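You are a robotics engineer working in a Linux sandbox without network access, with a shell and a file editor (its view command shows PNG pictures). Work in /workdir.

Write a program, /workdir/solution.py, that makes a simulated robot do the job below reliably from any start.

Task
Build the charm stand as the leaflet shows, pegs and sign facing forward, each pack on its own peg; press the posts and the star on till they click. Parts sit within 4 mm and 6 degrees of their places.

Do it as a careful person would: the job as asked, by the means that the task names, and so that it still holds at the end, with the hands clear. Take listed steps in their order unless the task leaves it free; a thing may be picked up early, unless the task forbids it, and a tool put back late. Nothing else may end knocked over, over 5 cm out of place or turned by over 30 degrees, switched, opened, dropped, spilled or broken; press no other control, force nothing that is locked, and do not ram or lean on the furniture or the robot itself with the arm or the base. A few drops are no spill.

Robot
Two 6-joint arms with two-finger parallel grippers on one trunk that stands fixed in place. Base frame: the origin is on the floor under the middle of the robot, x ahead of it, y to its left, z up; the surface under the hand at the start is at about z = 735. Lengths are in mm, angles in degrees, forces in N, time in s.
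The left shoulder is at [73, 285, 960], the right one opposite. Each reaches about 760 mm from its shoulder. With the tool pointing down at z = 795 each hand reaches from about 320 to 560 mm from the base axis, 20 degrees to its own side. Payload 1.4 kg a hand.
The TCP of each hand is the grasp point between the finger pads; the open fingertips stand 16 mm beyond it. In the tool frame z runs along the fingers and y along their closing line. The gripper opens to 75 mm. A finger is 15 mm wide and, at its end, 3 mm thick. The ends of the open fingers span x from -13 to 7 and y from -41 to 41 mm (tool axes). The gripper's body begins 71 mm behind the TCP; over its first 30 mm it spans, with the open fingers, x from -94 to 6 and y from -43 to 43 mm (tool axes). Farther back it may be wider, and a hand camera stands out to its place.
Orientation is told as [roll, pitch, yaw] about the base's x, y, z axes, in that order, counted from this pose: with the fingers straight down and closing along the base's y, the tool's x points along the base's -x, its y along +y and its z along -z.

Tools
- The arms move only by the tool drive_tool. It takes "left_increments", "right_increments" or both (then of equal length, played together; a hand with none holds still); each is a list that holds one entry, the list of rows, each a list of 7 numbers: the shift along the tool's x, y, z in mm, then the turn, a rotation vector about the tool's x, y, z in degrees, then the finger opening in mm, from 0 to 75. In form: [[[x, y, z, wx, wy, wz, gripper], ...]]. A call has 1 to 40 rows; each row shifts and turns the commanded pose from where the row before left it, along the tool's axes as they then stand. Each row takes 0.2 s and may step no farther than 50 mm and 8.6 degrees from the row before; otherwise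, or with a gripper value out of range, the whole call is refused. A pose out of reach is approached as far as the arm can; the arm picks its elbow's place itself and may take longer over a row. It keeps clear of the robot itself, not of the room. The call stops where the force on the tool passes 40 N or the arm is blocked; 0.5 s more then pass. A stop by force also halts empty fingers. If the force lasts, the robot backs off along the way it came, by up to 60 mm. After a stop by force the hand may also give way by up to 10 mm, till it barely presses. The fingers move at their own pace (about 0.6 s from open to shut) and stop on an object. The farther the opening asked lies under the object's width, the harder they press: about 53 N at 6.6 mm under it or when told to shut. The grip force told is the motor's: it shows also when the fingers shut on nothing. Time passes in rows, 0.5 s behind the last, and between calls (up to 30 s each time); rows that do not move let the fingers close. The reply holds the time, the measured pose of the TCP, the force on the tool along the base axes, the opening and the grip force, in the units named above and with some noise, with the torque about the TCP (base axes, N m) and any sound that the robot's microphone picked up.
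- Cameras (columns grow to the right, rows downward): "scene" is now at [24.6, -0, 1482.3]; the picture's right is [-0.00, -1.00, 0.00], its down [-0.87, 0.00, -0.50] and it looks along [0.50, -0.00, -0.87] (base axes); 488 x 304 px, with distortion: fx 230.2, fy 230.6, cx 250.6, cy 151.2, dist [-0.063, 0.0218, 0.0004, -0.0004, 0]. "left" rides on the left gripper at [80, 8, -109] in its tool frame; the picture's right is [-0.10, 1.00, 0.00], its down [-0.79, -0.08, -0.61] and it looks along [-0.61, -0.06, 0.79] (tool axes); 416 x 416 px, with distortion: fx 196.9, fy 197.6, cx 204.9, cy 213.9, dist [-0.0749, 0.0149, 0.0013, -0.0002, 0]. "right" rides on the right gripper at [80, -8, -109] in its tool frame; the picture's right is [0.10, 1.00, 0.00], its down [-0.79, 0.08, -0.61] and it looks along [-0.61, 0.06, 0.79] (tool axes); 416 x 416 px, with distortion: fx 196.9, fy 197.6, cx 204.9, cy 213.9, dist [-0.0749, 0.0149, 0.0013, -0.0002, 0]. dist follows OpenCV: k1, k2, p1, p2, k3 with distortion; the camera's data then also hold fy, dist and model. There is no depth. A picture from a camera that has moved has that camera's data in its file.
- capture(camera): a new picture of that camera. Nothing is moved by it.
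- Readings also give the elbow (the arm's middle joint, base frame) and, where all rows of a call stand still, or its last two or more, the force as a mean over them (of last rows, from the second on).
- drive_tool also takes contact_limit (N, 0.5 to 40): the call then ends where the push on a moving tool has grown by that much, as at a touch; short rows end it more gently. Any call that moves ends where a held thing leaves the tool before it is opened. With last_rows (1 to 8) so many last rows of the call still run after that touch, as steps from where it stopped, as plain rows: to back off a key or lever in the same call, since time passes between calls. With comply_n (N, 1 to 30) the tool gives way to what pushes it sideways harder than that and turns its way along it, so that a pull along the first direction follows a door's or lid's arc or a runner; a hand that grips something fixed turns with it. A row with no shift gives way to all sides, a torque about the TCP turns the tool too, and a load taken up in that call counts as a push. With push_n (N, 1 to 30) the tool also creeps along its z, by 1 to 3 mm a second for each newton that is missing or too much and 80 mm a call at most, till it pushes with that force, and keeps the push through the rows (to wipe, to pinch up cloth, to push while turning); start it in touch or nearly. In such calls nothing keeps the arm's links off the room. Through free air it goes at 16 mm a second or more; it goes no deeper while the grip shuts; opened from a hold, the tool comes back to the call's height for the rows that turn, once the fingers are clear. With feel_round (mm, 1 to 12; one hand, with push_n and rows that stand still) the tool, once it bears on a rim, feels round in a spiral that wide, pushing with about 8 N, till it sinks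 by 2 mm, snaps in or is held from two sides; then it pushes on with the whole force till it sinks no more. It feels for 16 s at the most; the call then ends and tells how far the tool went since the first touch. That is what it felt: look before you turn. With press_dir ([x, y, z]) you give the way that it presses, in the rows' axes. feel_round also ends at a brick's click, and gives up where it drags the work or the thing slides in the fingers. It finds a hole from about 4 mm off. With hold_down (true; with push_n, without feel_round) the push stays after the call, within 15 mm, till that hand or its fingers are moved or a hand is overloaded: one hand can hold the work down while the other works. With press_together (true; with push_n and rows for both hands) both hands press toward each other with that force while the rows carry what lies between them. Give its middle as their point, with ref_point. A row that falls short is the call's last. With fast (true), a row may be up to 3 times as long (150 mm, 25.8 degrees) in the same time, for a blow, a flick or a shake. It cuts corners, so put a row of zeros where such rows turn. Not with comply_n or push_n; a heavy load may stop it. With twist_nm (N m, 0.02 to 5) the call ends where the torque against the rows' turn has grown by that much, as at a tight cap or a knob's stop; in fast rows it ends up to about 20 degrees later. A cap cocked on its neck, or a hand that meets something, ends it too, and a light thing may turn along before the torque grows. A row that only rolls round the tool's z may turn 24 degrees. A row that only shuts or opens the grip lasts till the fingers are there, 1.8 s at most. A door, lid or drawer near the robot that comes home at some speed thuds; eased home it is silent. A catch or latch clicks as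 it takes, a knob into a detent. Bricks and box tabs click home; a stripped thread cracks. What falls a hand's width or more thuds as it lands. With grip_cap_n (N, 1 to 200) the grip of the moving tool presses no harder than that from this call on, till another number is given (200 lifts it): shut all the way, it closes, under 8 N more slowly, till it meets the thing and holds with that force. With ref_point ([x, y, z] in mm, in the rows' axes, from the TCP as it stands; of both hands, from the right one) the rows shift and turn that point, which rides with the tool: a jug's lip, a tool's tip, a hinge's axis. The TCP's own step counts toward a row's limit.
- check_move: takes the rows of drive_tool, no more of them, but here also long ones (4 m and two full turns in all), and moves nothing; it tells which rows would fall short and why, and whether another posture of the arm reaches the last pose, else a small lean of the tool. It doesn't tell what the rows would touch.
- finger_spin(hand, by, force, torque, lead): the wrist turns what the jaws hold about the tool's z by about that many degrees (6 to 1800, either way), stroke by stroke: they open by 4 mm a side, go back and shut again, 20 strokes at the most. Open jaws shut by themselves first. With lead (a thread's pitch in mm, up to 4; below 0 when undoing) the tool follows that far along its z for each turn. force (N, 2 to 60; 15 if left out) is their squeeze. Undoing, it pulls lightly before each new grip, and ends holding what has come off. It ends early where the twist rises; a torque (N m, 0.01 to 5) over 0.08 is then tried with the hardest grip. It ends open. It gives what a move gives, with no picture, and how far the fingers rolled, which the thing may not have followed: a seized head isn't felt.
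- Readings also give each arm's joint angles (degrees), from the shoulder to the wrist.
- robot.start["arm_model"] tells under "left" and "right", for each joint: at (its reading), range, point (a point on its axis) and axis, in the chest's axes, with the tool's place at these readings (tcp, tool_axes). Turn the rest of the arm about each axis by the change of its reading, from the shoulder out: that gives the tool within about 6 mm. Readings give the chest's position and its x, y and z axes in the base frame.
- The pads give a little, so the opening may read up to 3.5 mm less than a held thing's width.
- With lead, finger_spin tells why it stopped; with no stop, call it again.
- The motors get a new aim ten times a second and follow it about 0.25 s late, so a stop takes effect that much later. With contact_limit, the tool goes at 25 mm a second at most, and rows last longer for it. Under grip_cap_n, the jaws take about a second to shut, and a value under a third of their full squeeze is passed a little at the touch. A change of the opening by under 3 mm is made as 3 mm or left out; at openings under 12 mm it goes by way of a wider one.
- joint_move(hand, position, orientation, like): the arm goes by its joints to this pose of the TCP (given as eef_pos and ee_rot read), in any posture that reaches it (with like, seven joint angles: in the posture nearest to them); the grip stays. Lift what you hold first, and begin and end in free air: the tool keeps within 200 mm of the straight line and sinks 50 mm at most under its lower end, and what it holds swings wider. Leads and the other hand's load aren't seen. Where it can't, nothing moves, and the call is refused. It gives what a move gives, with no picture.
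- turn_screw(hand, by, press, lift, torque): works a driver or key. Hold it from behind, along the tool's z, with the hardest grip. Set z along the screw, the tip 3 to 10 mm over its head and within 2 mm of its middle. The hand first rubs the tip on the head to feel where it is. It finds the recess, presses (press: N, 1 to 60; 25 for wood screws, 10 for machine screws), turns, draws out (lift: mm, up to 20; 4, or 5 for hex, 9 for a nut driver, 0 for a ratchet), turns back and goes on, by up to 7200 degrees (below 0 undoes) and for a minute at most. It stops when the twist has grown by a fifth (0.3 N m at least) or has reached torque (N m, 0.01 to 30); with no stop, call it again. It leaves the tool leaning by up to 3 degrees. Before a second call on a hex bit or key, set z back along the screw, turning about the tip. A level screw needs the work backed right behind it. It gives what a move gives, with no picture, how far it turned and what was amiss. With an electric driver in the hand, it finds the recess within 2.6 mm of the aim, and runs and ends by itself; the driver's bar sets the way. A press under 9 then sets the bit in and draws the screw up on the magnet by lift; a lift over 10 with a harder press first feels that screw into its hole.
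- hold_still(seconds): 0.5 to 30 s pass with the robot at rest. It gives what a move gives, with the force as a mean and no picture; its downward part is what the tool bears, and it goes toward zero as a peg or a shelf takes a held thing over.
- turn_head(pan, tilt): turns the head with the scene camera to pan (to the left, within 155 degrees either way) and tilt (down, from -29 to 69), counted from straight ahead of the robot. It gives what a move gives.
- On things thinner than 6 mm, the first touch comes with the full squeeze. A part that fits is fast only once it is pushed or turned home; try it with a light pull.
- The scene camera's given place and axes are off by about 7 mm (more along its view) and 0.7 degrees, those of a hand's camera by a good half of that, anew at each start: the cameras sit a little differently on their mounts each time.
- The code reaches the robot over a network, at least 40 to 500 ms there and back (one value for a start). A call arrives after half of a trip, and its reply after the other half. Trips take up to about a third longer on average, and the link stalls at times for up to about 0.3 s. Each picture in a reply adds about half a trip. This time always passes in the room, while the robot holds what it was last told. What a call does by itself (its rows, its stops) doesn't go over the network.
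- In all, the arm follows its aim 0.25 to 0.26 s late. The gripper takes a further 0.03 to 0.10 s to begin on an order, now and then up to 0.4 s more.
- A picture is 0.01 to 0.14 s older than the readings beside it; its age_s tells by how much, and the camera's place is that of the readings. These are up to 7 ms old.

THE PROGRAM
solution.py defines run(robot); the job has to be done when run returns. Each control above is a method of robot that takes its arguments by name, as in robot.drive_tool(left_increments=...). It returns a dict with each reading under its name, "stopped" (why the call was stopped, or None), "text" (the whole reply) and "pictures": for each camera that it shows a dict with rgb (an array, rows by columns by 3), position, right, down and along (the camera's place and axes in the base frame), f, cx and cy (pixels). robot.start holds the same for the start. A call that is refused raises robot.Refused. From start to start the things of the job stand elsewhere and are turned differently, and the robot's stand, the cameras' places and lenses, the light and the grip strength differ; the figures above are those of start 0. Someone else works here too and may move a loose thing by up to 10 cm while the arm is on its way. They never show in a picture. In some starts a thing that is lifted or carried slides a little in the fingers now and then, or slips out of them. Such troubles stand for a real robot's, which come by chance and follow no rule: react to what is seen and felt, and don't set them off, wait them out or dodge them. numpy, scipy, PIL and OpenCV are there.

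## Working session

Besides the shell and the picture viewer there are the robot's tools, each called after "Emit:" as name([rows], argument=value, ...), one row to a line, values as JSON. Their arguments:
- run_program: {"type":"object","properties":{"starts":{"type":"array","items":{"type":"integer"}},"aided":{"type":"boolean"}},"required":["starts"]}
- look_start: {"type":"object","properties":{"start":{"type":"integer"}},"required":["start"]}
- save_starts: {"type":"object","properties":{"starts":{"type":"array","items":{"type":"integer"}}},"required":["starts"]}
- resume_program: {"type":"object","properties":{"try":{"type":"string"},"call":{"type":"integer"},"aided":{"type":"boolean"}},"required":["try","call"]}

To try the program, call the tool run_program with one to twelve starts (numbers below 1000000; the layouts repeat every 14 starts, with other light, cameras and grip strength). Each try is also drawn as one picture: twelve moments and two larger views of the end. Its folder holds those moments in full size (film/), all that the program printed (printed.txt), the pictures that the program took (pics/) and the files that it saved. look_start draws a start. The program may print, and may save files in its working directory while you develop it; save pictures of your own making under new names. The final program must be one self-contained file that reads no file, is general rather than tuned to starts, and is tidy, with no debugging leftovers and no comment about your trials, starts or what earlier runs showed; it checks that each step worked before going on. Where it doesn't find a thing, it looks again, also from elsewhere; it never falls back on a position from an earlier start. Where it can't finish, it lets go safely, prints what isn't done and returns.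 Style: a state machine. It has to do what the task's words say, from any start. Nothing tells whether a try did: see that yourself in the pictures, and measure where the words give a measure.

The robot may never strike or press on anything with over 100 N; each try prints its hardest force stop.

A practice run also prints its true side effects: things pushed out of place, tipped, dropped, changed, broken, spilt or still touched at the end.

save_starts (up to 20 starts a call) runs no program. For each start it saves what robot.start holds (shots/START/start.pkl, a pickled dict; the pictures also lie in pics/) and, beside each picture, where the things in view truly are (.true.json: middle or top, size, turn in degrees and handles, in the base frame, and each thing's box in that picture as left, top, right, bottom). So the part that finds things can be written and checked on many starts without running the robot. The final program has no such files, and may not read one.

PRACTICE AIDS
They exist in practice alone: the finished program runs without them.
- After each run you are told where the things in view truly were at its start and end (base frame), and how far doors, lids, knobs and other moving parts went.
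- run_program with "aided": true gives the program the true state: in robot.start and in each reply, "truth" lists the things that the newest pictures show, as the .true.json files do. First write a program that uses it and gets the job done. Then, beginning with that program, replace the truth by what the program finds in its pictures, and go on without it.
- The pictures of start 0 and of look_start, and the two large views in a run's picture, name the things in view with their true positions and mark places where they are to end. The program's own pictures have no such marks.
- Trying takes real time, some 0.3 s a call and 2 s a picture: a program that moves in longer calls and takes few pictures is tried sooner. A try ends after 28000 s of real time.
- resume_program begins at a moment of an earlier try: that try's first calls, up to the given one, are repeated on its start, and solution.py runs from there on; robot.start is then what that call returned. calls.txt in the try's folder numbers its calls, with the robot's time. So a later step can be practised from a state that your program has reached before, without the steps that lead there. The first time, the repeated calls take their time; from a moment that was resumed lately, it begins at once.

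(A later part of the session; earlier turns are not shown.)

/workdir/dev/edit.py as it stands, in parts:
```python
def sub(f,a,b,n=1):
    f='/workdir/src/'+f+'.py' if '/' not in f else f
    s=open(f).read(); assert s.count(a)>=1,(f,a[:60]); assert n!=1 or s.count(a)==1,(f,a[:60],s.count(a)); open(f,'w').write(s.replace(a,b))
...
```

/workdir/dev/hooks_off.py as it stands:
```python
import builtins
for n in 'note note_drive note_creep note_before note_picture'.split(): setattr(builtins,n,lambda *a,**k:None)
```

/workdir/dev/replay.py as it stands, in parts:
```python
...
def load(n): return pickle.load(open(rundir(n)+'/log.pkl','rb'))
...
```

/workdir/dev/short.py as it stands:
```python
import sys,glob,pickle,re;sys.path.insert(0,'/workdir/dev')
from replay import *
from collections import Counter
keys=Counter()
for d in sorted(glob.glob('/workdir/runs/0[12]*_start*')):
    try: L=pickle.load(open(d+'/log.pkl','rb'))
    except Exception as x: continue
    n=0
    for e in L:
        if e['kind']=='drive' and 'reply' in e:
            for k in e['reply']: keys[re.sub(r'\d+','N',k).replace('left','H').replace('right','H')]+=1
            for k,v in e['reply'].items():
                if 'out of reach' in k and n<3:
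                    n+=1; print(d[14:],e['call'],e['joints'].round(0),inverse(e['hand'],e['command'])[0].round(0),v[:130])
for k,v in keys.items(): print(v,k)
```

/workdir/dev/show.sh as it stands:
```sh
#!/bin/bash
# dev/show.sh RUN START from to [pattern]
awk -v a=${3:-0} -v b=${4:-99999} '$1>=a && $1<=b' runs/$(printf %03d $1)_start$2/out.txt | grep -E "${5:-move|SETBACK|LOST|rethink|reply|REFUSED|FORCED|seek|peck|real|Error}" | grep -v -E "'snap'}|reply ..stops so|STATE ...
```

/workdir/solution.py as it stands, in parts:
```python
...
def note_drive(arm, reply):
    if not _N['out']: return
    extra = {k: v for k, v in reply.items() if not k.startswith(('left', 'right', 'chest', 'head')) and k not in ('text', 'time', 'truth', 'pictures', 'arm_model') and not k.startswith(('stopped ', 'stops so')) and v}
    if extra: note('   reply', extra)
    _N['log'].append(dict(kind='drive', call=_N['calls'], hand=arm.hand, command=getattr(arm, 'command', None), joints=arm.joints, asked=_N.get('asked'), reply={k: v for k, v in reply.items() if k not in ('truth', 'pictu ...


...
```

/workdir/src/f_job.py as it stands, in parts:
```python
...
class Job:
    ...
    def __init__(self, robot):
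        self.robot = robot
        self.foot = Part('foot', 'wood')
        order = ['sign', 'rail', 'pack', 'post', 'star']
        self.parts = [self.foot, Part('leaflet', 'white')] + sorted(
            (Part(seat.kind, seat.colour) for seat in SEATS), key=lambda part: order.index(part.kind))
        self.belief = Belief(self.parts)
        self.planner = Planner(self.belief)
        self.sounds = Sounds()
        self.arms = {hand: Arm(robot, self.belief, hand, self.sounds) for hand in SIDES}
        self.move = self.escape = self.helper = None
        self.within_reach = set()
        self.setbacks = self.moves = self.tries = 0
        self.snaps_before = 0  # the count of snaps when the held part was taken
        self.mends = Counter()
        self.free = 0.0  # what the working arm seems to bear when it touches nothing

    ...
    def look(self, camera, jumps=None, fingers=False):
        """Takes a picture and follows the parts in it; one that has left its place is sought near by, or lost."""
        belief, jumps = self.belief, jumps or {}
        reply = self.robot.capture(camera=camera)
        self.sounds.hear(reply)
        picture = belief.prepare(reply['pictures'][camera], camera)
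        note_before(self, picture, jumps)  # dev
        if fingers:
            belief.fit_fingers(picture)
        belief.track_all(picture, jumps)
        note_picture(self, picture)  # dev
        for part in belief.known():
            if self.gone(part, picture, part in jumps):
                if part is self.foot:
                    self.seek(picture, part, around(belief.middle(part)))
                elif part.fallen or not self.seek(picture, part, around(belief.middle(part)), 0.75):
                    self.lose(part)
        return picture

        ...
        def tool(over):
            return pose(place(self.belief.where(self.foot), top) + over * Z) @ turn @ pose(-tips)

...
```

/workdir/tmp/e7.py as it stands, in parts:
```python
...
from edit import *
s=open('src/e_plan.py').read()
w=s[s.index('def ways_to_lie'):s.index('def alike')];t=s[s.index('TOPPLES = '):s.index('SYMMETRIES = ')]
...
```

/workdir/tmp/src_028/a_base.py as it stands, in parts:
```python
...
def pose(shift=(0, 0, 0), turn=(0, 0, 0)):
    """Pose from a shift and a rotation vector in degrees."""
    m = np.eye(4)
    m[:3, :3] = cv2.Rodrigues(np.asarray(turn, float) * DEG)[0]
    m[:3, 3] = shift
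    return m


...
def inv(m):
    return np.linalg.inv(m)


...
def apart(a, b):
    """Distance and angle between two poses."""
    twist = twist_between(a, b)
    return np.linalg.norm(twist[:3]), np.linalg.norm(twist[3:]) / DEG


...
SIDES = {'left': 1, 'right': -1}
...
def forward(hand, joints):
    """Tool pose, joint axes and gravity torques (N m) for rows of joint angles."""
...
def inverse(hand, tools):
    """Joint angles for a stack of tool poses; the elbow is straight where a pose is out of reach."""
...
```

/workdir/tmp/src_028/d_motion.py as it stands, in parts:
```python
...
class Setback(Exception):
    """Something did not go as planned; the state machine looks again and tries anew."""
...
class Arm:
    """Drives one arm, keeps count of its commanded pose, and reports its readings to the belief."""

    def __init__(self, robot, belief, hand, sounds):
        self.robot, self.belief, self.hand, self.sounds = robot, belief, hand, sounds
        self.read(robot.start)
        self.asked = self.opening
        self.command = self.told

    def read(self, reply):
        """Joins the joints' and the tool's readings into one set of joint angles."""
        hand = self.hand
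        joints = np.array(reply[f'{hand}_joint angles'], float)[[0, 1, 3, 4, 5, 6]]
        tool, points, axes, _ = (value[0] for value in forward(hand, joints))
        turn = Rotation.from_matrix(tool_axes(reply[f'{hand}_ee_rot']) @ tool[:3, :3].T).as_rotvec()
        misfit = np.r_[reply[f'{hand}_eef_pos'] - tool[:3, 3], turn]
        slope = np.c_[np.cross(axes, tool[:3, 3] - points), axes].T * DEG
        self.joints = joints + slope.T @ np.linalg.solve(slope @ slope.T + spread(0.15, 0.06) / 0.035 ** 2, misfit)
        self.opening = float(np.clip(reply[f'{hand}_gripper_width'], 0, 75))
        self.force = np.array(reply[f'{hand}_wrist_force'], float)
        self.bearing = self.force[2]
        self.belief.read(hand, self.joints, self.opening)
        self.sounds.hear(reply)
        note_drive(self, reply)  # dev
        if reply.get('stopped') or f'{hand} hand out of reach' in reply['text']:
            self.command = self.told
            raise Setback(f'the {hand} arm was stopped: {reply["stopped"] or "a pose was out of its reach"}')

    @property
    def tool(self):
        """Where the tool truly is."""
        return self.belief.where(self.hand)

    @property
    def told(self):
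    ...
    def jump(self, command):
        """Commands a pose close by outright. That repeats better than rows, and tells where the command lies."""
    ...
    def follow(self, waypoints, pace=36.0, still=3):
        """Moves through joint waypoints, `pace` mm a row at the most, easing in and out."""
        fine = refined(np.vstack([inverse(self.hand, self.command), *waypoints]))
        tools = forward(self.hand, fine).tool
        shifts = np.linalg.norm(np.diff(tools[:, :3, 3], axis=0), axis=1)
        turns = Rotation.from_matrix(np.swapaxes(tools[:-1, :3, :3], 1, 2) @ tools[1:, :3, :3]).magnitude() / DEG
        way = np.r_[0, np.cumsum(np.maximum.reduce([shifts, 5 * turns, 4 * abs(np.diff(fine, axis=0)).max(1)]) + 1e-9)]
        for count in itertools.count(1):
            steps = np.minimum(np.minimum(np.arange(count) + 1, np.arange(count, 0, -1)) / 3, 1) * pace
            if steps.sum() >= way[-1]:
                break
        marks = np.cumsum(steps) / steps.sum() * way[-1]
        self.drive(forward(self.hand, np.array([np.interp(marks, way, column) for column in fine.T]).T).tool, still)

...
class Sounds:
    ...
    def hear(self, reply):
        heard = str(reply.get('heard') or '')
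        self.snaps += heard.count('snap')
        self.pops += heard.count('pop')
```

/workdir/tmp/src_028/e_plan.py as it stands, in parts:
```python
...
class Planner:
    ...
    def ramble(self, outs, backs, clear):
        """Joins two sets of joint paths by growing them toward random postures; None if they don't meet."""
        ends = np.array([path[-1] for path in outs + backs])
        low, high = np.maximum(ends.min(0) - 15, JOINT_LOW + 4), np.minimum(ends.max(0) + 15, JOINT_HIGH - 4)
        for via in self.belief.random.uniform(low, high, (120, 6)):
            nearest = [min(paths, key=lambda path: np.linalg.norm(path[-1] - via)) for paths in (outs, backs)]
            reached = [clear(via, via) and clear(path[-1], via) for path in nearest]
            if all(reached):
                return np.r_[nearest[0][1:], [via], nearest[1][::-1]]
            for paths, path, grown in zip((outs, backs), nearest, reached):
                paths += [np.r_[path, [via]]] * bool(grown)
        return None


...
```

```bash
cd /workdir && cat > tmp/w6.py <<'E'
import sys,glob,re;sys.path.insert(0,'/workdir/dev')
from replay import *
np.set_printoptions(precision=1,suppress=True)
L=[e for e in load('28:54') if e['kind']=='drive' and e['hand']=='right']
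i=[e['call'] for e in L].index(593);e=L[i]
rows=e['asked'][1]['right_increments'][0];c=L[i-1]['command'];P=[]
for r in rows: c=c@pose(r[:3],r[3:6]);P.append(c)
told=forward('right',e['joints']).tool[0]
for k in (12,13,14,15):
    print('row',k+1,apart(P[k],told),[ (inverse('right',P[k]@inv(told)@x['command'])[0]-x['joints']) for x in L[i+1:i+3]])
print('none',[ (inverse('right',x['command'])[0]-x['joints']) for x in L[i+1:i+3]])
E
python3 tmp/w6.py | sed 's/array//g;s/np.float64//g'; python3 dev/short.py 2>/dev/null | cut -c1-260 | head -20
```

```text
row 13 ((60.52948550169681), (9.855242832485729)) [([  1.6,   2.3,  16.9, -10. ,  -2.4,   3.2]), ([  1.9,   3.1,  17. , -11.1,  -2.9,   3.1])]
row 14 ((25.301703554436987), (4.066926248467975)) [([ 0.5,  1. ,  7.5, -4. , -1.3,  0.7]), ([ 0.5,  1.3,  7.3, -4.3, -1.6,  0.6])]
row 15 ((13.813354622362304), (2.932348628460546)) [([-0.5,  0.9, -3.8,  2.5, -0.5, -1.3]), ([-0.7,  0.8, -4.4,  3. , -0.7, -1.3])]
row 16 ((48.05534568654532), (8.193016002277226)) [([ -1.5,   2.8, -18.7,  10.5,  -0.1,  -3. ]), ([ -1.8,   2.8, -20.4,  12.2,  -0.3,  -3. ])]
none [([ 1.9, -0.5,  3.3, -1.4, -0.8, -0.3]), ([ 1.8, -0.4,  3.1, -1.4, -1.1, -0.4])]
025_start28 222 [ 41. -20. 150.  70. 142. -20.] [  6. -19. 139.  80. 117. -27.] row 33 (row 33: the arm would meet the robot's body; short by 12.0 mm and 6.0 degrees)
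025_start28 225 [ 47. -16. 151.  37. 113. -20.] [ 17. -18. 142.  42.  90.  -3.] row 9 (row 9: the arm would meet the robot's body; short by 12.0 mm and 1.0 degrees)
025_start28 252 [  50.   -2.  147.   51.  109. -101.] [ 39. -47. 113.  47. 137.  66.] row 8 (row 8: the arm would meet the robot's body; short by 18.0 mm and 2.0 degrees)
028_start54 593 [ 37. -40.  73.  41. 101. -29.] [ 24.   2.  61.  38.  78. -48.] row 15 (row 15: the arm can't take that pose from this posture; short by 9.0 mm and 1.0 degrees)
15513 stopped
15513 text
15513 time
31026 H_eef_pos
31026 H_ee_rot
31026 H_wrist_force
11854 H_mean force
31026 H_ft_torque
31026 H_gripper_width
31026 H_grip_force
31026 H_joint angles
31026 H_elbow
11527 H joints allow a turn about the tool's z of
15513 chest position
15513 chest axes
15513 head pan, tilt
```

```bash
cd /workdir && python3 - <<'E'
import sys;sys.path.insert(0,'dev')
from edit import *
sub('src/d_motion.py','''        self.asked = self.opening
        self.command = self.told

    def read(self, reply):
        """Joins''','''        self.asked = self.opening
        self.command, self.astray = self.told, False

    def locate(self, reply):
        """Joins''')
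sub('src/d_motion.py','''        self.force = np.array(reply[f'{hand}_wrist_force'], float)
        self.bearing = self.force[2]
        self.belief.read(hand, self.joints, self.opening)
        self.sounds.hear(reply)
        note_drive(self, reply)  # dev
        if reply.get('stopped') or f'{hand} hand out of reach' in reply['text']:
            self.command = self.told
            raise Setback(f'the {hand} arm was stopped: {reply["stopped"] or "a pose was out of its reach"}')
''','''        self.belief.read(hand, self.joints, self.opening)

    def read(self, reply):
        """Takes in the reply to a move of this arm."""
        self.locate(reply)
        self.force = np.array(reply[f'{self.hand}_wrist_force'], float)
        self.bearing = self.force[2]
        self.sounds.hear(reply)
        note_drive(self, reply)  # dev
        if reply.get('stopped') or f'{self.hand} hand out of reach' in reply['text']:
            self.command, self.astray = self.told, not reply.get('stopped')
            raise Setback(f'the {self.hand} arm was stopped: {reply.get("stopped") or "a pose was out of its reach"}')
''')
sub('src/d_motion.py','''easing in and out."""
''','''easing in and out."""
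        if self.astray:  # after a pose out of reach, the robot doesn't tell where its command lies
            self.astray = False
            self.jump(self.command)
''')
sub('src/f_job.py','''        self.sounds.hear(reply)
        picture = belief.prepare''','''        self.sounds.hear(reply)
        for arm in self.arms.values():
            arm.locate(reply)
        picture = belief.prepare''')
sub('src/e_plan.py','''        for via in self.belief.random.uniform(low, high, (120, 6)):
''','''        vias = self.belief.random.uniform(low, high, (120, 6))
        for via in sorted(vias, key=lambda via: sum(np.linalg.norm(via - paths[0][-1]) for paths in (outs, backs))):
''')
E
cat > /tmp/probe.py <<'E'
def run(robot):
    r=robot.capture(camera='left'); print([k for k in r]); print(r['text'][:600])
E
cp /tmp/probe.py solution.py
```

```text
(no output)
```

Emit:
run_program(starts=[0], aided=true)

```text
start 0: the program ran to its end; ended at 0 s after 1 calls; force stops 0; side effects: none; picture: runs/029_start0/film.png
truly, at the start (base frame, mm): peg rail middle [325.0, 214.0, 742.0], turned -68.0 degrees; red bear pack middle [459.0, -271.0, 768.0], turned -91.0 degrees; yellow bear pack middle [305.0, -247.0, 768.0], turned -98.0 degrees; blue bear pack middle [512.0, -401.0, 768.0], turned -89.0 degrees; peg rail middle [497.0, 219.0, 742.0], turned -83.0 degrees; pink heart pack middle [346.0, -306.0, 768.0], turned -122.0 degrees; purple heart pack middle [409.0, -320.0, 768.0], turned -82.0 degrees; green heart pack middle [283.0, -402.0, 768.0], turned -86.0 degrees; header sign middle [626.0, 154.0, 757.0], turned -98.0 degrees; square post middle [616.0, -239.0, 782.0], turned -112.0 degrees; square post middle [550.0, -289.0, 782.0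], turned -54.0 degrees; square post middle [683.0, -296.0, 782.0], turned -125.0 degrees; square post middle [593.0, -505.0, 782.0], turned -97.0 degrees; star topper middle [552.0, -218.0, 754.0], turned -63.0 degrees; stand foot middle [433.0, -100.0, 751.0], turned -90.0 degrees
truly, at the end (base frame, mm): peg rail middle [325.0, 214.0, 742.0], turned -68.0 degrees; red bear pack middle [459.0, -271.0, 768.0], turned -91.0 degrees; yellow bear pack middle [305.0, -247.0, 768.0], turned -98.0 degrees; blue bear pack middle [512.0, -401.0, 768.0], turned -89.0 degrees; peg rail middle [497.0, 219.0, 742.0], turned -83.0 degrees; pink heart pack middle [346.0, -306.0, 768.0], turned -122.0 degrees; purple heart pack middle [409.0, -320.0, 768.0], turned -82.0 degrees; green heart pack middle [283.0, -402.0, 768.0], turned -86.0 degrees; header sign middle [626.0, 154.0, 757.0], turned -98.0 degrees; square post middle [616.0, -239.0, 782.0], turned -112.0 degrees; square post middle [550.0, -289.0, 782.0], turned -54.0 degrees; square post middle [683.0, -296.0, 782.0], turned -125.0 degrees; square post middle [593.0, -505.0, 782.0], turned -97.0 degrees; star topper middle [552.0, -218.0, 754.0], turned -63.0 degrees; stand foot middle [433.0, -100.0, 751.0], turned -90.0 degrees
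['stopped', 'text', 'taken', 'truth', 'pictures']
taken
```

```bash
cd /workdir && python3 - <<'E'
import sys;sys.path.insert(0,'dev')
from edit import *
sub('src/f_job.py','''        self.sounds.hear(reply)
        for arm in self.arms.values():
            arm.locate(reply)
        picture = belief.prepare''','''        self.sounds.hear(reply)
        picture = belief.prepare''')
sub('src/f_job.py','''        self.arms = {hand: Arm(robot, self.belief, hand, self.sounds) for hand in SIDES}
''','''        self.arms = {}
        for hand in SIDES:
            self.arms[hand] = Arm(robot, self.belief, hand, self.sounds, self.arms)
''')
sub('src/d_motion.py','''    def __init__(self, robot, belief, hand, sounds):
        self.robot, self.belief, self.hand, self.sounds = robot, belief, hand, sounds
        self.read(robot.start)
        self.asked = self.opening
''','''    def __init__(self, robot, belief, hand, sounds, arms):
        self.robot, self.belief, self.hand, self.sounds, self.arms = robot, belief, hand, sounds, arms
        self.locate(robot.start)
        self.force, self.bearing, self.asked = np.zeros(3), 0.0, self.opening
''')
sub('src/d_motion.py','''        """Takes in the reply to a move of this arm."""
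        self.locate(reply)
''','''        """Takes in the reply to a move of this arm; the other arm may have crept meanwhile."""
        for arm in self.arms.values():
            arm.locate(reply)
''')
E
cat dev/resume.py; grep -n "Arm(" -r dev tmp/*.py | head; python3 dev/build.py && python3 -c "import solution"
```

```text
"""python3 dev/resume.py RUN:START call [extra.py...] : builds a solution that goes on from that (drive) call with the logged belief"""
import sys,subprocess,pickle
sys.path.insert(0,'/workdir/dev')
from replay import load,rundir
run,call=sys.argv[1],int(sys.argv[2]);L=load(run)
e=next(e for e in L if e['kind']=='pic' and e['call']>call)
cmd={x['hand']:x['command'] for x in L if x['kind']=='drive' and x['call']<=call}
pickle.dump((e['before'],cmd),open('/workdir/tmp/resume.pkl','wb'))
open('/workdir/tmp/x_resume.py','w').write('''
def _begin(self):
    s, cmd = _pickle.load(open('/workdir/tmp/resume.pkl', 'rb')); B = self.belief; _N['calls'] = %d
    B.state, B.covariance, B.mats = s['state'].copy(), s['cov'].copy(), dict(s['mats'])
    for p, (k, c, car, loc, m, se) in zip(self.parts, s['parts']):
        p.seat = se and Seat(*se); p.carrier = self.parts[car] if isinstance(car, int) else car; p.local = loc
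        p.fallen = loc is None or B.where(p)[2, 2] < 0.9
    for h, arm in self.arms.items(): arm.command = cmd[h]
    self.sounds.snaps = sum(seat.kind in SNAPPED for seat in self.built); self.sounds.pops = 0
    return self.choose
Job.begin = _begin
''' % call)
subprocess.run(['python3','/workdir/dev/build.py','/workdir/tmp/x_resume.py',*sys.argv[3:]]);print(rundir(run))
tmp/f_job_old.py:45:        self.arms = {hand: Arm(robot, self.belief, hand) for hand in SIDES}
2634 lines
```

Emit:
run_program(starts=[57,59,62,64,65,67], aided=true)

```text
start 57: the program ran to its end; ended at 1151 s after 353 calls; force stops 0; side effects: none; picture: runs/030_start57/film.png
truly, at the start (base frame, mm): peg rail middle [298.0, 200.0, 742.0], turned -69.0 degrees; red bear pack middle [477.0, -322.0, 768.0], turned -108.0 degrees; yellow bear pack middle [279.0, -225.0, 768.0], turned -86.0 degrees; blue bear pack middle [564.0, -437.0, 768.0], turned -73.0 degrees; peg rail middle [518.0, 190.0, 742.0], turned -90.0 degrees; pink heart pack middle [302.0, -309.0, 768.0], turned -85.0 degrees; purple heart pack middle [418.0, -377.0, 768.0], turned -85.0 degrees; green heart pack middle [385.0, -507.0, 768.0], turned -103.0 degrees; header sign middle [585.0, 72.0, 757.0], turned -88.0 degrees; square post middle [579.0, -284.0, 782.0], turned -107.0 degrees; square post middle [514.0, -253.0, 782.0], turned -82.0 degrees; square post middle [611.0, -435.0, 782.0], turned -105.0 degrees; square post middle [598.0, -385.0, 782.0], turned -72.0 degrees; star topper middle [589.0, -233.0, 754.0], turned -76.0 degrees; stand foot middle [433.0, -100.0, 751.0], turned -90.0 degrees
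truly, at the end (base frame, mm): peg rail middle [434.0, -100.0, 825.0], turned -90.0 degrees; red bear pack middle [426.0, -34.0, 801.0], turned -90.0 degrees; yellow bear pack middle [424.0, -100.0, 801.0], turned -91.0 degrees; blue bear pack middle [426.0, -166.0, 801.0], turned -90.0 degrees; peg rail middle [518.0, 190.0, 742.0], turned -90.0 degrees; pink heart pack middle [302.0, -309.0, 768.0], turned -85.0 degrees; purple heart pack middle [418.0, -377.0, 768.0], turned -85.0 degrees; green heart pack middle [385.0, -507.0, 768.0], turned -103.0 degrees; header sign middle [585.0, 72.0, 757.0], turned -88.0 degrees; square post middle [579.0, -284.0, 782.0], turned -107.0 degrees; square post middle [455.0, 12.0, 800.0], turned 180.0 degrees; square post middle [455.0, -212.0, 800.0], turned 0.0 degrees; square post middle [598.0, -385.0, 782.0], turned -72.0 degrees; star topper middle [468.0, -499.0, 754.0], turned -110.0 degrees
Not done: upper left post, upper right post, upper rail, pink pack, purple pack, green pack, sign, star.

start 59: the program crashed; ended at 1915 s after 873 calls; force stops 1, the hardest at 41 N; side effects: none; picture: runs/030_start59/film.png
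truly, at the start (base frame, mm): peg rail middle [300.0, 262.0, 742.0], turned -103.0 degrees; red bear pack middle [605.0, -186.0, 768.0], turned -84.0 degrees; yellow bear pack middle [308.0, -211.0, 768.0], turned -82.0 degrees; blue bear pack middle [535.0, -348.0, 768.0], turned -79.0 degrees; peg rail middle [449.0, 282.0, 742.0], turned -98.0 degrees; pink heart pack middle [337.0, -290.0, 768.0], turned -118.0 degrees; purple heart pack middle [445.0, -304.0, 768.0], turned -89.0 degrees; green heart pack middle [396.0, -332.0, 768.0], turned -86.0 degrees; header sign middle [605.0, 211.0, 757.0], turned -84.0 degrees; square post middle [534.0, -197.0, 782.0], turned -93.0 degrees; square post middle [576.0, -275.0, 782.0], turned -101.0 degrees; square post middle [578.0, -330.0, 782.0], turned -108.0 degrees; square post middle [572.0, -404.0, 782.0], turned -92.0 degrees; star topper middle [595.0, -5.0, 754.0], turned -66.0 degrees; stand foot middle [433.0, 0.0, 751.0], turned -90.0 degrees
truly, at the end (base frame, mm): peg rail middle [530.0, -3.0, 763.0], turned -141.0 degrees; red bear pack middle [605.0, -186.0, 768.0], turned -84.0 degrees; yellow bear pack middle [308.0, -211.0, 768.0], turned -82.0 degrees; blue bear pack middle [535.0, -348.0, 768.0], turned -79.0 degrees; peg rail middle [410.0, 52.0, 742.0], turned -111.0 degrees; pink heart pack middle [337.0, -290.0, 768.0], turned -118.0 degrees; purple heart pack middle [445.0, -304.0, 768.0], turned -89.0 degrees; green heart pack middle [396.0, -332.0, 768.0], turned -86.0 degrees; header sign middle [295.0, 275.0, 757.0], turned -110.0 degrees; square post middle [483.0, -110.0, 800.0], turned -47.0 degrees; square post middle [644.0, 45.0, 880.0], turned -47.0 degrees; square post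 middle [578.0, -330.0, 782.0], turned -108.0 degrees; square post middle [572.0, -404.0, 782.0], turned -92.0 degrees; star topper middle [412.0, -187.0, 754.0], turned -70.0 degrees; stand foot middle [548.0, -16.0, 751.0], turned -136.0 degrees; paint middle [268.0, -799.0, 762.0], turned -90.0 degrees
Setback: the right arm was stopped: stopped in row 10 (right hand): the force on the tool passed its limit at 41 N (the readings are from after the stop); the commanded pose is now the measured one.
Setback: the stand is not where it was.
Setback: the stand is not where it was.
Setback: the stand is not where it was.
Setback: the stand is not where it was.
Setback: the stand is not where it was.
Setback: the stand is not where it was.
Setback: the right hand meets something.
Setback: the left arm does not get to its place.
Setback: the right hand meets something.
Setback: the right arm does not get to its place.
Setback: the right hand meets something.
Setback: the stand is not where it was.
Setback: the rail does not line up.
Setback: the stand is not where it was.
Setback: the stand is not where it was.
Traceback (most recent call last):
  File "solution.py", line 2552, in run
    Job(robot).run()
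    ~~~~~~~~~~~~~~^^
  File "solution.py", line 2540, in run
    state = state()
  File "solution.py", line 2216, in reach
    self.go(take.hand, pose(take.back) @ self.belief.where(part) @ take.grip.tool, short)
    ~~~~~~~^^^^^^^^^^^^^^^^^^^^^^^^^^^^^^^^^^^^^^^^^^^^^^^^^^^^^^^^^^^^^^^^^^^^^^^^^^^^^^
  File "solution.py", line 1965, in go
    arm.follow(path)
    ~~~~~~~~~~^^^^^^
  File "solution.py", line 1230, in follow
    self.drive(forward(self.hand, np.array([np.interp(marks, way, column) for column in fine.T]).T).tool, still)
    ~~~~~~~~~~^^^^^^^^^^^^^^^^^^^^^^^^^^^^^^^^^^^^^^^^^^^^^^^^^^^^^^^^^^^^^^^^^^^^^^^^^^^^^^^^^^^^^^^^^^^^^^^^^^
  File "solution.py", line 1211, in drive
    reply = self.robot.drive_tool(**{f'{self.hand}_increments': [list(some)]}, **options)
  File "solution.py", line 2570, in g
    if _N['calls'] > 1250 or _time.process_time() - _N['c0'] > 900: raise RuntimeError('too long')
                                                                    ^^^^^^^^^^^^^^^^^^^^^^^^^^^^^^
RuntimeError: too long

start 62: the program ran to its end; ended at 1626 s after 828 calls; force stops 0; side effects: none; picture: runs/030_start62/film.png
truly, at the start (base frame, mm): peg rail middle [286.0, 187.0, 742.0], turned -79.0 degrees; red bear pack middle [554.0, -218.0, 768.0], turned -77.0 degrees; yellow bear pack middle [519.0, -138.0, 768.0], turned -93.0 degrees; blue bear pack middle [477.0, -408.0, 768.0], turned -51.0 degrees; peg rail middle [399.0, 323.0, 742.0], turned -91.0 degrees; pink heart pack middle [414.0, -243.0, 768.0], turned -100.0 degrees; purple heart pack middle [354.0, -214.0, 768.0], turned -89.0 degrees; green heart pack middle [536.0, -316.0, 768.0], turned -120.0 degrees; header sign middle [593.0, 216.0, 757.0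], turned -85.0 degrees; square post middle [671.0, -56.0, 782.0], turned -54.0 degrees; square post middle [619.0, -237.0, 782.0], turned -60.0 degrees; square post middle [679.0, -227.0, 782.0], turned -61.0 degrees; square post middle [652.0, -305.0, 782.0], turned -70.0 degrees; star topper middle [605.0, -63.0, 754.0], turned -98.0 degrees; stand foot middle [433.0, 0.0, 751.0], turned -90.0 degrees
truly, at the end (base frame, mm): peg rail middle [434.0, 0.0, 826.0], turned -90.0 degrees; red bear pack middle [423.0, 66.0, 802.0], turned -90.0 degrees; yellow bear pack middle [424.0, 0.0, 802.0], turned -90.0 degrees; blue bear pack middle [423.0, -66.0, 802.0], turned -90.0 degrees; peg rail middle [435.0, 0.0, 906.0], turned -90.0 degrees; pink heart pack middle [424.0, 66.0, 882.0], turned -90.0 degrees; purple heart pack middle [424.0, 0.0, 882.0], turned -90.0 degrees; green heart pack middle [425.0, -66.0, 882.0], turned -90.0 degrees; header sign middle [455.0, 0.0, 935.0], turned -90.0 degrees; square post middle [455.0, 112.0, 880.0], turned -90.0 degrees; square post middle [455.0, -112.0, 800.0], turned 0.0 degrees; square post middle [455.0, -112.0, 880.0], turned -1.0 degrees; square post middle [455.0, 112.0, 800.0], turned 1.0 degrees; star topper middle [455.0, 0.0, 969.0], turned -91.0 degrees; paint middle [268.0, -799.0, 762.0], turned -90.0 degrees
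The stand is built.

start 64: the program ran to its end; ended at 1267 s after 652 calls; force stops 0; side effects: none; picture: runs/030_start64/film.png
truly, at the start (base frame, mm): peg rail middle [348.0, 183.0, 742.0], turned -91.0 degrees; red bear pack middle [558.0, -250.0, 768.0], turned -61.0 degrees; yellow bear pack middle [383.0, -212.0, 768.0], turned -105.0 degrees; blue bear pack middle [512.0, -410.0, 768.0], turned -95.0 degrees; peg rail middle [520.0, 264.0, 742.0], turned -76.0 degrees; pink heart pack middle [415.0, -272.0, 768.0], turned -84.0 degrees; purple heart pack middle [501.0, -247.0, 768.0], turned -78.0 degrees; green heart pack middle [378.0, -431.0, 768.0], turned -130.0 degrees; header sign middle [634.0, 202.0, 757.0], turned -95.0 degrees; square post middle [615.0, -239.0, 782.0], turned -99.0 degrees; square post middle [621.0, -288.0, 782.0], turned -91.0 degrees; square post middle [605.0, -385.0, 782.0], turned -96.0 degrees; square post middle [484.0, -300.0, 782.0], turned -93.0 degrees; star topper middle [599.0, -159.0, 754.0], turned -101.0 degrees; stand foot middle [483.0, -50.0, 751.0], turned -90.0 degrees
truly, at the end (base frame, mm): peg rail middle [484.0, -50.0, 826.0], turned -90.0 degrees; red bear pack middle [474.0, 16.0, 802.0], turned -90.0 degrees; yellow bear pack middle [474.0, -50.0, 802.0], turned -90.0 degrees; blue bear pack middle [473.0, -116.0, 802.0], turned -90.0 degrees; peg rail middle [485.0, -50.0, 906.0], turned -90.0 degrees; pink heart pack middle [475.0, 16.0, 882.0], turned -90.0 degrees; purple heart pack middle [474.0, -50.0, 882.0], turned -91.0 degrees; green heart pack middle [474.0, -116.0, 882.0], turned -89.0 degrees; header sign middle [505.0, -50.0, 935.0], turned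 -90.0 degrees; square post middle [505.0, 62.0, 880.0], turned -91.0 degrees; square post middle [505.0, -162.0, 880.0], turned 0.0 degrees; square post middle [505.0, -162.0, 800.0], turned -1.0 degrees; square post middle [505.0, 62.0, 800.0], turned 180.0 degrees; star topper middle [505.0, -50.0, 969.0], turned -90.0 degrees; paint middle [318.0, -849.0, 762.0], turned -90.0 degrees
The stand is built.

start 65: the program ran to its end; ended at 1085 s after 644 calls; force stops 0; side effects: none; picture: runs/030_start65/film.png
truly, at the start (base frame, mm): peg rail middle [352.0, 286.0, 742.0], turned -125.0 degrees; red bear pack middle [452.0, -218.0, 768.0], turned -67.0 degrees; yellow bear pack middle [368.0, -225.0, 768.0], turned -125.0 degrees; blue bear pack middle [562.0, -391.0, 768.0], turned -75.0 degrees; peg rail middle [531.0, 295.0, 742.0], turned -95.0 degrees; pink heart pack middle [412.0, -297.0, 768.0], turned -61.0 degrees; purple heart pack middle [567.0, -275.0, 768.0], turned -124.0 degrees; green heart pack middle [517.0, -345.0, 768.0], turned -82.0 degrees; header sign middle [620.0, 282.0, 757.0], turned -94.0 degrees; square post middle [543.0, -148.0, 782.0], turned -76.0 degrees; square post middle [515.0, -198.0, 782.0], turned -87.0 degrees; square post middle [639.0, -214.0, 782.0], turned -71.0 degrees; square post middle [636.0, -288.0, 782.0], turned -102.0 degrees; star topper middle [598.0, -96.0, 754.0], turned -101.0 degrees; stand foot middle [433.0, 0.0, 751.0], turned -90.0 degrees
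truly, at the end (base frame, mm): peg rail middle [435.0, 0.0, 906.0], turned -90.0 degrees; red bear pack middle [424.0, 66.0, 802.0], turned -90.0 degrees; yellow bear pack middle [425.0, 0.0, 802.0], turned -90.0 degrees; blue bear pack middle [424.0, -66.0, 802.0], turned -90.0 degrees; peg rail middle [434.0, 0.0, 826.0], turned -90.0 degrees; pink heart pack middle [424.0, 66.0, 882.0], turned -90.0 degrees; purple heart pack middle [422.0, 0.0, 882.0], turned -89.0 degrees; green heart pack middle [424.0, -66.0, 882.0], turned -90.0 degrees; header sign middle [455.0, 0.0, 935.0], turned -90.0 degrees; square post middle [455.0, -112.0, 800.0], turned 0.0 degrees; square post middle [455.0, 112.0, 800.0], turned -90.0 degrees; square post middle [455.0, 112.0, 880.0], turned 0.0 degrees; square post middle [455.0, -112.0, 880.0], turned 0.0 degrees; star topper middle [455.0, 0.0, 969.0], turned -90.0 degrees; paint middle [268.0, -799.0, 762.0], turned -90.0 degrees
The stand is built.

start 67: the program ran to its end; ended at 1258 s after 582 calls; force stops 0; side effects: none; picture: runs/030_start67/film.png
truly, at the start (base frame, mm): peg rail middle [292.0, 172.0, 742.0], turned -121.0 degrees; red bear pack middle [558.0, -319.0, 768.0], turned -71.0 degrees; yellow bear pack middle [327.0, -241.0, 768.0], turned -64.0 degrees; blue bear pack middle [445.0, -502.0, 768.0], turned -128.0 degrees; peg rail middle [483.0, 249.0, 742.0], turned -104.0 degrees; pink heart pack middle [271.0, -263.0, 768.0], turned -76.0 degrees; purple heart pack middle [597.0, -293.0, 768.0], turned -90.0 degrees; green heart pack middle [274.0, -360.0, 768.0], turned -63.0 degrees; header sign middle [578.0, 135.0, 757.0], turned -88.0 degrees; square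 post middle [520.0, -181.0, 782.0], turned -67.0 degrees; square post middle [574.0, -375.0, 782.0], turned -124.0 degrees; square post middle [569.0, -532.0, 782.0], turned -55.0 degrees; star topper middle [527.0, -119.0, 754.0], turned -105.0 degrees; stand foot middle [433.0, -100.0, 751.0], turned -90.0 degrees
truly, at the end (base frame, mm): peg rail middle [434.0, -100.0, 826.0], turned -90.0 degrees; red bear pack middle [425.0, -34.0, 802.0], turned -90.0 degrees; yellow bear pack middle [424.0, -100.0, 802.0], turned -90.0 degrees; blue bear pack middle [424.0, -166.0, 802.0], turned -90.0 degrees; peg rail middle [434.0, -100.0, 906.0], turned -90.0 degrees; pink heart pack middle [424.0, -34.0, 882.0], turned -91.0 degrees; purple heart pack middle [425.0, -100.0, 882.0], turned -90.0 degrees; green heart pack middle [425.0, -166.0, 882.0], turned -89.0 degrees; header sign middle [455.0, -100.0, 935.0], turned -90.0 degrees; square post middle [455.0, -212.0, 800.0], turned 89.0 degrees; square post middle [455.0, 12.0, 880.0], turned -90.0 degrees; square post middle [455.0, 12.0, 800.0], turned -1.0 degrees; square post middle [455.0, -212.0, 880.0], turned 89.0 degrees; star topper middle [527.0, -119.0, 754.0], turned -105.0 degrees
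Setback: no clear way for the right arm.
Setback: no clear way for the right arm.
Setback: no clear way for the right arm.
Setback: no clear way for the right arm.
Setback: no clear way for the right arm.
Setback: no clear way for the right arm.
Setback: no clear way for the right arm.
Setback: no clear way for the right arm.
Setback: no clear way for the right arm.
Setback: no clear way for the right arm.
Setback: no clear way for the right arm.
Setback: no clear way for the right arm.
Setback: no clear way for the right arm.
Setback: no clear way for the right arm.
Setback: no clear way for the right arm.
Setback: no clear way for the right arm.
Setback: no clear way for the right arm.
Setback: no clear way for the right arm.
Setback: no clear way for the right arm.
Setback: no clear way for the right arm.
Setback: no clear way for the right arm.
Setback: no clear way for the right arm.
Setback: no clear way for the right arm.
Setback: no clear way for the right arm.
Setback: no clear way for the right arm.
Setback: no clear way for the right arm.
Setback: no clear way for the right arm.
Setback: no clear way for the right arm.
Setback: no clear way for the right arm.
Setback: no clear way for the right arm.
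Not done: star.
```

```bash
cd /workdir; W=190 dev/show.sh 30 57 0 9999 "move|SETBACK|LOST|inspect|rethink|REFUSED|real" | head -40; W=190 dev/show.sh 30 57 340 9999 "." | tail -22; echo ==59; W=190 dev/show.sh 30 59 0 260 "move|SETBACK|LOST|inspect|rethink|REFUSED|reply|jump foot" | head -50; echo ==67;  W=190 dev/show.sh 30 67 540 9999 "move|SETBACK|LOST|inspect|rethink|REFUSED|real" | head -12
```

```text
24 move star None <R w8 at[584 -225 767] p30 y-72 c0.0> <R w8 at[467 -490 767] p29 y-109 c0.0>
46 move post None <R w22 at[511 -244 780] p22 y-83 c0.1> <R w22 at[327 -409 780] p22 y49 c0.1>
68 move red pack None <R w40 at[470 -317 761] p22 y-17 c0.4> <R w40 at[283 -131 760] p22 y-59 c0.4>
91 move post None <R w22 at[604 -434 794] p29 y43 c1.0> <R w22 at[595 -496 794] p29 y9 c0.7>
94 move blue pack None <R w40 at[557 -434 759] p37 y17 c0.1> <R w40 at[551 -498 759] p37 y40 c0.1>
116 move post None <R w22 at[604 -430 781] p22 y-14 c0.1> <R w22 at[280 -495 780] p22 y0 c0.1>
137 move post post0@112 <R w22 at[326 -404 780] p22 y-40 c0.1> <R w22 at[452 11 798] p22 y90 c0.2>
169 move post post0@-112 <R w22 at[280 -495 780] p22 y0 c0.1> <R w22 at[453 -213 798] p22 y90 c0.1>
205 move rail rail0@0 <R w22 at[327 176 755] p30 y110 c0.0> <R w22 at[452 -135 839] p29 y90 c0.3>
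247 move red pack pack0@66 <L w40 at[283 -131 759] p37 y-60 c0.1> <L w40 at[416 -31 794] p37 y0 c0.9>
271 move blue pack pack0@-66 <R w40 at[553 -498 758] p44 y40 c0.3> <R w40 at[416 -162 793] p45 y0 c0.3>
300 move yellow pack None <R w18 at[277 -226 770] p14 y93 c1.2> <R w18 at[289 -92 770] p14 y150 c1.2>
323 move yellow pack pack0@0 <R w40 at[281 -95 759] p37 y60 c0.1> <R w40 at[416 -97 794] p37 y0 c1.9>
353 real 1798.73 cpu 766.07
344 pic R *foot:86/100/61 *yell:95/81/70
344 threaded [-8.7 0.3 5.3]
344 run 8.51 [0.2 -0.2 -3.8] [-0.4 1 1.6] 0.00
346 run 1.22 [-0 1.1 0.4] [-0.2 0.8 1.8] 1.10
348 run -0.02 [0 -0.3 -0.6] [-0.4 1.1 1.7] 0.60
348 hung [-0 0.3 2.6]
348 STATE let_go
350 STATE check
351 pic R *foot:85/98/69 *yell:90/97/99
351 sits yellow pack 1.73 [-0.5 -0 -1.5] [0.3 -0.2 -0.5]
351 sits yellow pack 1.73 [-0.5 -0 -1.5] [0.3 -0.2 -0.5]
351 STATE choose
352 pic scene *foot:81/99/33
352 STATE plan
352 STATE finish
353 sits post 0.16 [0 0.1 0 ] [-0 0 -0]
353 sits post 0.18 [-0 -0.1 0.1] [-0 0 0]
353 sits rail 1.25 [0.2 0 1.2] [-0 -4.3 -0.1]
353 sits red pack 1.95 [1.6 -0.4 -1.7] [-0.2 -1.1 -0.3]
353 sits yellow pack 1.72 [-0.6 0 -1.5] [0.3 -0.2 -0.5]
353 sits blue pack 2.20 [2.5 -0.2 -1.7] [0.2 -2.1 -0.2]
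353 real 1798.73 cpu 766.07
==59
24 jump foot [-10 1.6 16.9] [0 -0.5 0.5] 0.85 0.91
24 move star None <L w8 at[596 9 766] p45 y-65 c0.5> <L w8 at[596 -41 766] p45 y-50 c0.5>
48 move post post0@112 <R w22 at[578 -265 780] p29 y-9 c0.2> <R w22 at[456 114 798] p29 y91 c0.9>
61 SETBACK the R arm was stopped: stopped in row 10 (R hand): the force on the tool passed its limit at 41 N (the readings are from after the stop); 
64 LOST rail
69 inspect rail ([450.7 290.9 742.1] [0 0 1]) 1.00 (0.91 1.00 1.00)
71 inspect rail ([451.2 291 742.3] [0 -0 1]) 2.00 (0.91 1.00 1.00) (0.91 1.00 1.00)
71 move post post0@-112 <R w22 at[581 -392 781] p22 y-80 c0.1> <R w22 at[462 -109 798] p22 y90 c0.2>
75 move post post0@-112 <R w22 at[537 -189 780] p22 y-1 c0.1> <R w22 at[462 -109 798] p22 y90 c0.2>
95 jump foot [-2.9 0.3 0.1] [0 -0 1.3] 0.80 0.85
111 move rail rail0@0 <R w22 at[314 228 755] p30 y77 c0.0> <R w22 at[461 -30 839] p30 y91 c0.3>
128 jump foot [6.1 -1 -0.4] [-0.1 -0.1 0.5] 0.58 0.68
138 SETBACK the stand is not where it was
140 jump foot [-0.6 0.4 0 ] [-0 0 -1.9] 0.83 0.85
141 jump foot [2.7 0.9 0.4] [0 0 0.5] 0.61 0.74
141 rethink rail rail0@0 <R w22 at[465 -28 841] p31 y89 c1.9>
143 jump foot [5.6 1.8 0 ] [0 -0 -3.5] 0.36 0.76
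173 jump foot [13.5 4.1 -0 ] [0 -0.1 -6.3] 0.31 0.78
184 SETBACK the stand is not where it was
187 rethink rail rail0@0 <R w22 at[479 -25 841] p30 y78 c3.4>
189 jump foot [2 -1.3 0 ] [-0 0.1 1.4] 0.65 0.70
196 SETBACK the stand is not where it was
198 jump foot [8.2 2.6 -0 ] [-0 0 -5.7] 0.65 0.84
199 rethink rail None <R w22 at[318 11 757] p29 y68 c0.0>
211 move rail rail0@0 <L w22 at[342 80 755] p29 y-109 c0.0> <L w22 at[504 48 839] p30 y-103 c0.3>
229 SETBACK the stand is not where it was
231 jump foot [4.8 0.6 0.1] [0 0 0.1] 0.77 0.79
232 rethink rail rail0@0 <L w22 at[511 45 839] p30 y-103 c2.3>
234 SETBACK the stand is not where it was
237 rethink rail rail0@0 <L w22 at[512 45 839] p30 y-103 c4.0>
239 SETBACK the stand is not where it was
242 rethink rail None <L w22 at[344 80 755] p30 y-109 c0.0>
256 jump foot [-5.3 -0.2 0 ] [0 0 0.3] 0.85 0.89
256 move rail rail0@0 <R w22 at[339 71 755] p29 y69 c0.0> <R w22 at[502 37 839] p29 y75 c0.5>
==67
551 move star None <R w8 at[521 -125 767] p15 y75 c1.0> <R w8 at[552 -228 767] p15 y50 c0.5>
552 SETBACK no clear way for the R arm
553 move star None <R w8 at[521 -124 767] p7 y75 c1.9> <R w8 at[556 -273 767] p7 y110 c0.8>
553 SETBACK no clear way for the R arm
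554 move star None <R w8 at[521 -124 767] p7 y75 c1.9> <R w8 at[556 -273 767] p7 y110 c0.8>
554 SETBACK no clear way for the R arm
555 move star None <R w8 at[521 -124 767] p7 y75 c1.9> <R w8 at[556 -273 767] p7 y110 c0.8>
555 SETBACK no clear way for the R arm
556 move star None <R w8 at[521 -124 767] p7 y75 c1.9> <R w8 at[556 -273 767] p7 y110 c0.8>
556 SETBACK no clear way for the R arm
557 move star None <R w8 at[521 -124 767] p7 y75 c1.9> <R w8 at[556 -273 767] p7 y110 c0.8>
557 SETBACK no clear way for the R arm
```

```bash
cd /workdir && W=220 dev/show.sh 30 59 0 71 "." | grep -v "seek" | head -90; python3 dev/replay.py 30:59 "[24,52,58,60,63,64]" 1.3 3 "(0,0,488,416)"
```

```text
0 STATE begin
6 pic scene 
6 pic scene foot:87/56/100
6 STATE calibrate
8 pic L foot:93/81/100
10 jump red pack [-9.1 -0.1 -0.1] [0 0 2.2] 0.59 0.85
10 pic L foot:93/97/91
12 pic L foot:90/99/74
14 pic L foot:95/99/49
17 pic R foot:92/98/99
19 pic R foot:90/94/94
21 jump post [-8.4 7.6 -0.4] [-0.1 0.1 23.7] 0.25 0.82
21 jump blue pack [-1.8 0.7 0 ] [-0 -0 -5.2] 0.68 0.74
21 pic R foot:80/98/70
23 pic R foot:93/78/43
23 STATE choose
24 jump foot [-10 1.6 16.9] [0 -0.5 0.5] 0.85 0.91
24 jump rail [-8.9 -0.3 -0.4] [0 -0 -0.3] 0.42 0.80
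24 jump rail [-11.1 1 -0.2] [0 -0 0.4] 0.61 0.74
24 jump sign [-10 3.4 -0.3] [0 0 0.2] 0.62 0.90
24 jump post [-6.9 3.1 -1.6] [0.1 0 -6.6] 0.65 0.80
24 jump star [-7.5 5.6 -0.3] [-0 0 -0.9] 0.53 0.69
24 pic scene *foot:90/59/100 yell:77/29/100!
24 STATE plan
24 move star None <L w8 at[596 9 766] p45 y-65 c0.5> <L w8 at[596 -41 766] p45 y-50 c0.5>
24 STATE reach
27 jump post [-10.5 5.7 -0.3] [0 0.1 -1.5] 0.23 0.72
27 jump red pack [-10.4 7.3 -0.2] [0 0 5.6] 0.45 0.83
27 jump post [-5.6 1.8 -0.1] [0 0 13.3] 0.46 0.64
27 jump purple pack [-5.1 4.4 -0.1] [0 0 0.2] 0.35 0.73
27 jump pink pack [-4.5 -2.2 0.1] [-0 0 -0.4] 0.50 0.76
27 jump green pack [-4.6 3.3 -0.1] [0 0 0.4] 0.37 0.73
27 pic L *foot:90/99/36 *star:84/96/100
29 pic L *foot:88/95/16 *star:80/98/100
29 STATE grasp
29 run 53.68 [0.9 2.3 -1.1] [-0.8 0.3 -0.3] 1.20
30 run 7.33 [-0.4 -1.8 1 ] [0.2 0.1 -0.1] 0.20
32 run 0.27 [0.2 0.2 -0 ] [0.3 0.1 0.1] 0.70
33 closed 7.10
34 STATE carry
36 pic L *foot:91/50/5 *star:74/99/66
36 STATE set_down
36 run 28.23 [3.2 1.4 0 ] [0.3 -0.9 0.8] 0.80
37 run 10.26 [-1.5 1.2 0 ] [0.3 0.2 0.2] 0.50
39 run -1.09 [0.7 -0.7 0 ] [0.2 0 0.1] 1.40
39 sink 3.41 [599.3 -44.3] -4.00
40 sink 1.89 [599.7 -44.6] -4.50
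41 sink 0.85 [600.1 -44.9] -4.00
42 sink 0.59 [601 -44.8] -4.20
43 sink 0.52 [601.6 -45.2] -2.70
44 sink 0.20 [602.8 -46.4] -2.50
44 STATE let_go
46 STATE check
47 jump purple pack [-2.7 -3.4 -0 ] [0 0 -6] 0.72 0.76
47 pic L foot:88/95/11 blue:44/17/35! *star:81/96/100
47 STATE choose
48 pic scene *foot:93/97/99 yell:76/29/100!
48 STATE plan
48 move post post0@112 <R w22 at[578 -265 780] p29 y-9 c0.2> <R w22 at[456 114 798] p29 y91 c0.9>
48 STATE reach
51 jump blue pack [-6.3 1.3 0.1] [-0 0 -0.2] 0.59 0.87
51 pic R *post:87/100/100
53 pic R *post:89/100/100
53 STATE grasp
53 run 55.41 [-0.7 -2.2 -0.1] [-0.2 -0.3 -1 ] 0.00
54 run 6.46 [1.7 0.2 0.7] [0.2 -0.4 0.1] 0.00
56 run 0.26 [1.1 -0.4 0.5] [0.2 -0.5 0.2] 1.20
57 closed 21.20
58 STATE carry
60 pic R *foot:92/98/29 *post:89/100/73
61 SETBACK the R arm was stopped: stopped in row 10 (R hand): the force on the tool passed its limit at 41 N (the readings are from after the stop); 
61 STATE recover
61 STATE let_go
63 STATE check
64 pic R *foot:98/98/11 rail:47/3/74! post:26/40/100!
64 LOST rail
64 STATE choose
65 pic scene *foot:83/67/84 post:34/59/77! post:26/1/50!
65 STATE search
67 pic scene *foot:80/58/100
69 jump post [-5.3 0.1 -0.2] [0 0 -21.1] 0.54 0.74
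69 pic L foot:95/99/75 post:7/36/92!
69 inspect rail ([450.7 290.9 742.1] [0 0 1]) 1.00 (0.91 1.00 1.00)
71 jump yellow pack [-6 -2.1 0.2] [-0 0 1.6] 0.68 0.80
71 jump green pack [-3.3 2.1 -0.1] [0 -0 -6.2] 0.66 0.69
71 pic L foot:96/99/74 blue:63/8/63!
71 inspect rail ([451.2 291 742.3] [0 -0 1]) 2.00 (0.91 1.00 1.00) (0.91 1.00 1.00)
71 STATE plan
71 move post post0@-112 <R w22 at[581 -392 781] p22 y-80 c0.1> <R w22 at[462 -109 798] p22 y90 c0.2>
71 STATE reach
```

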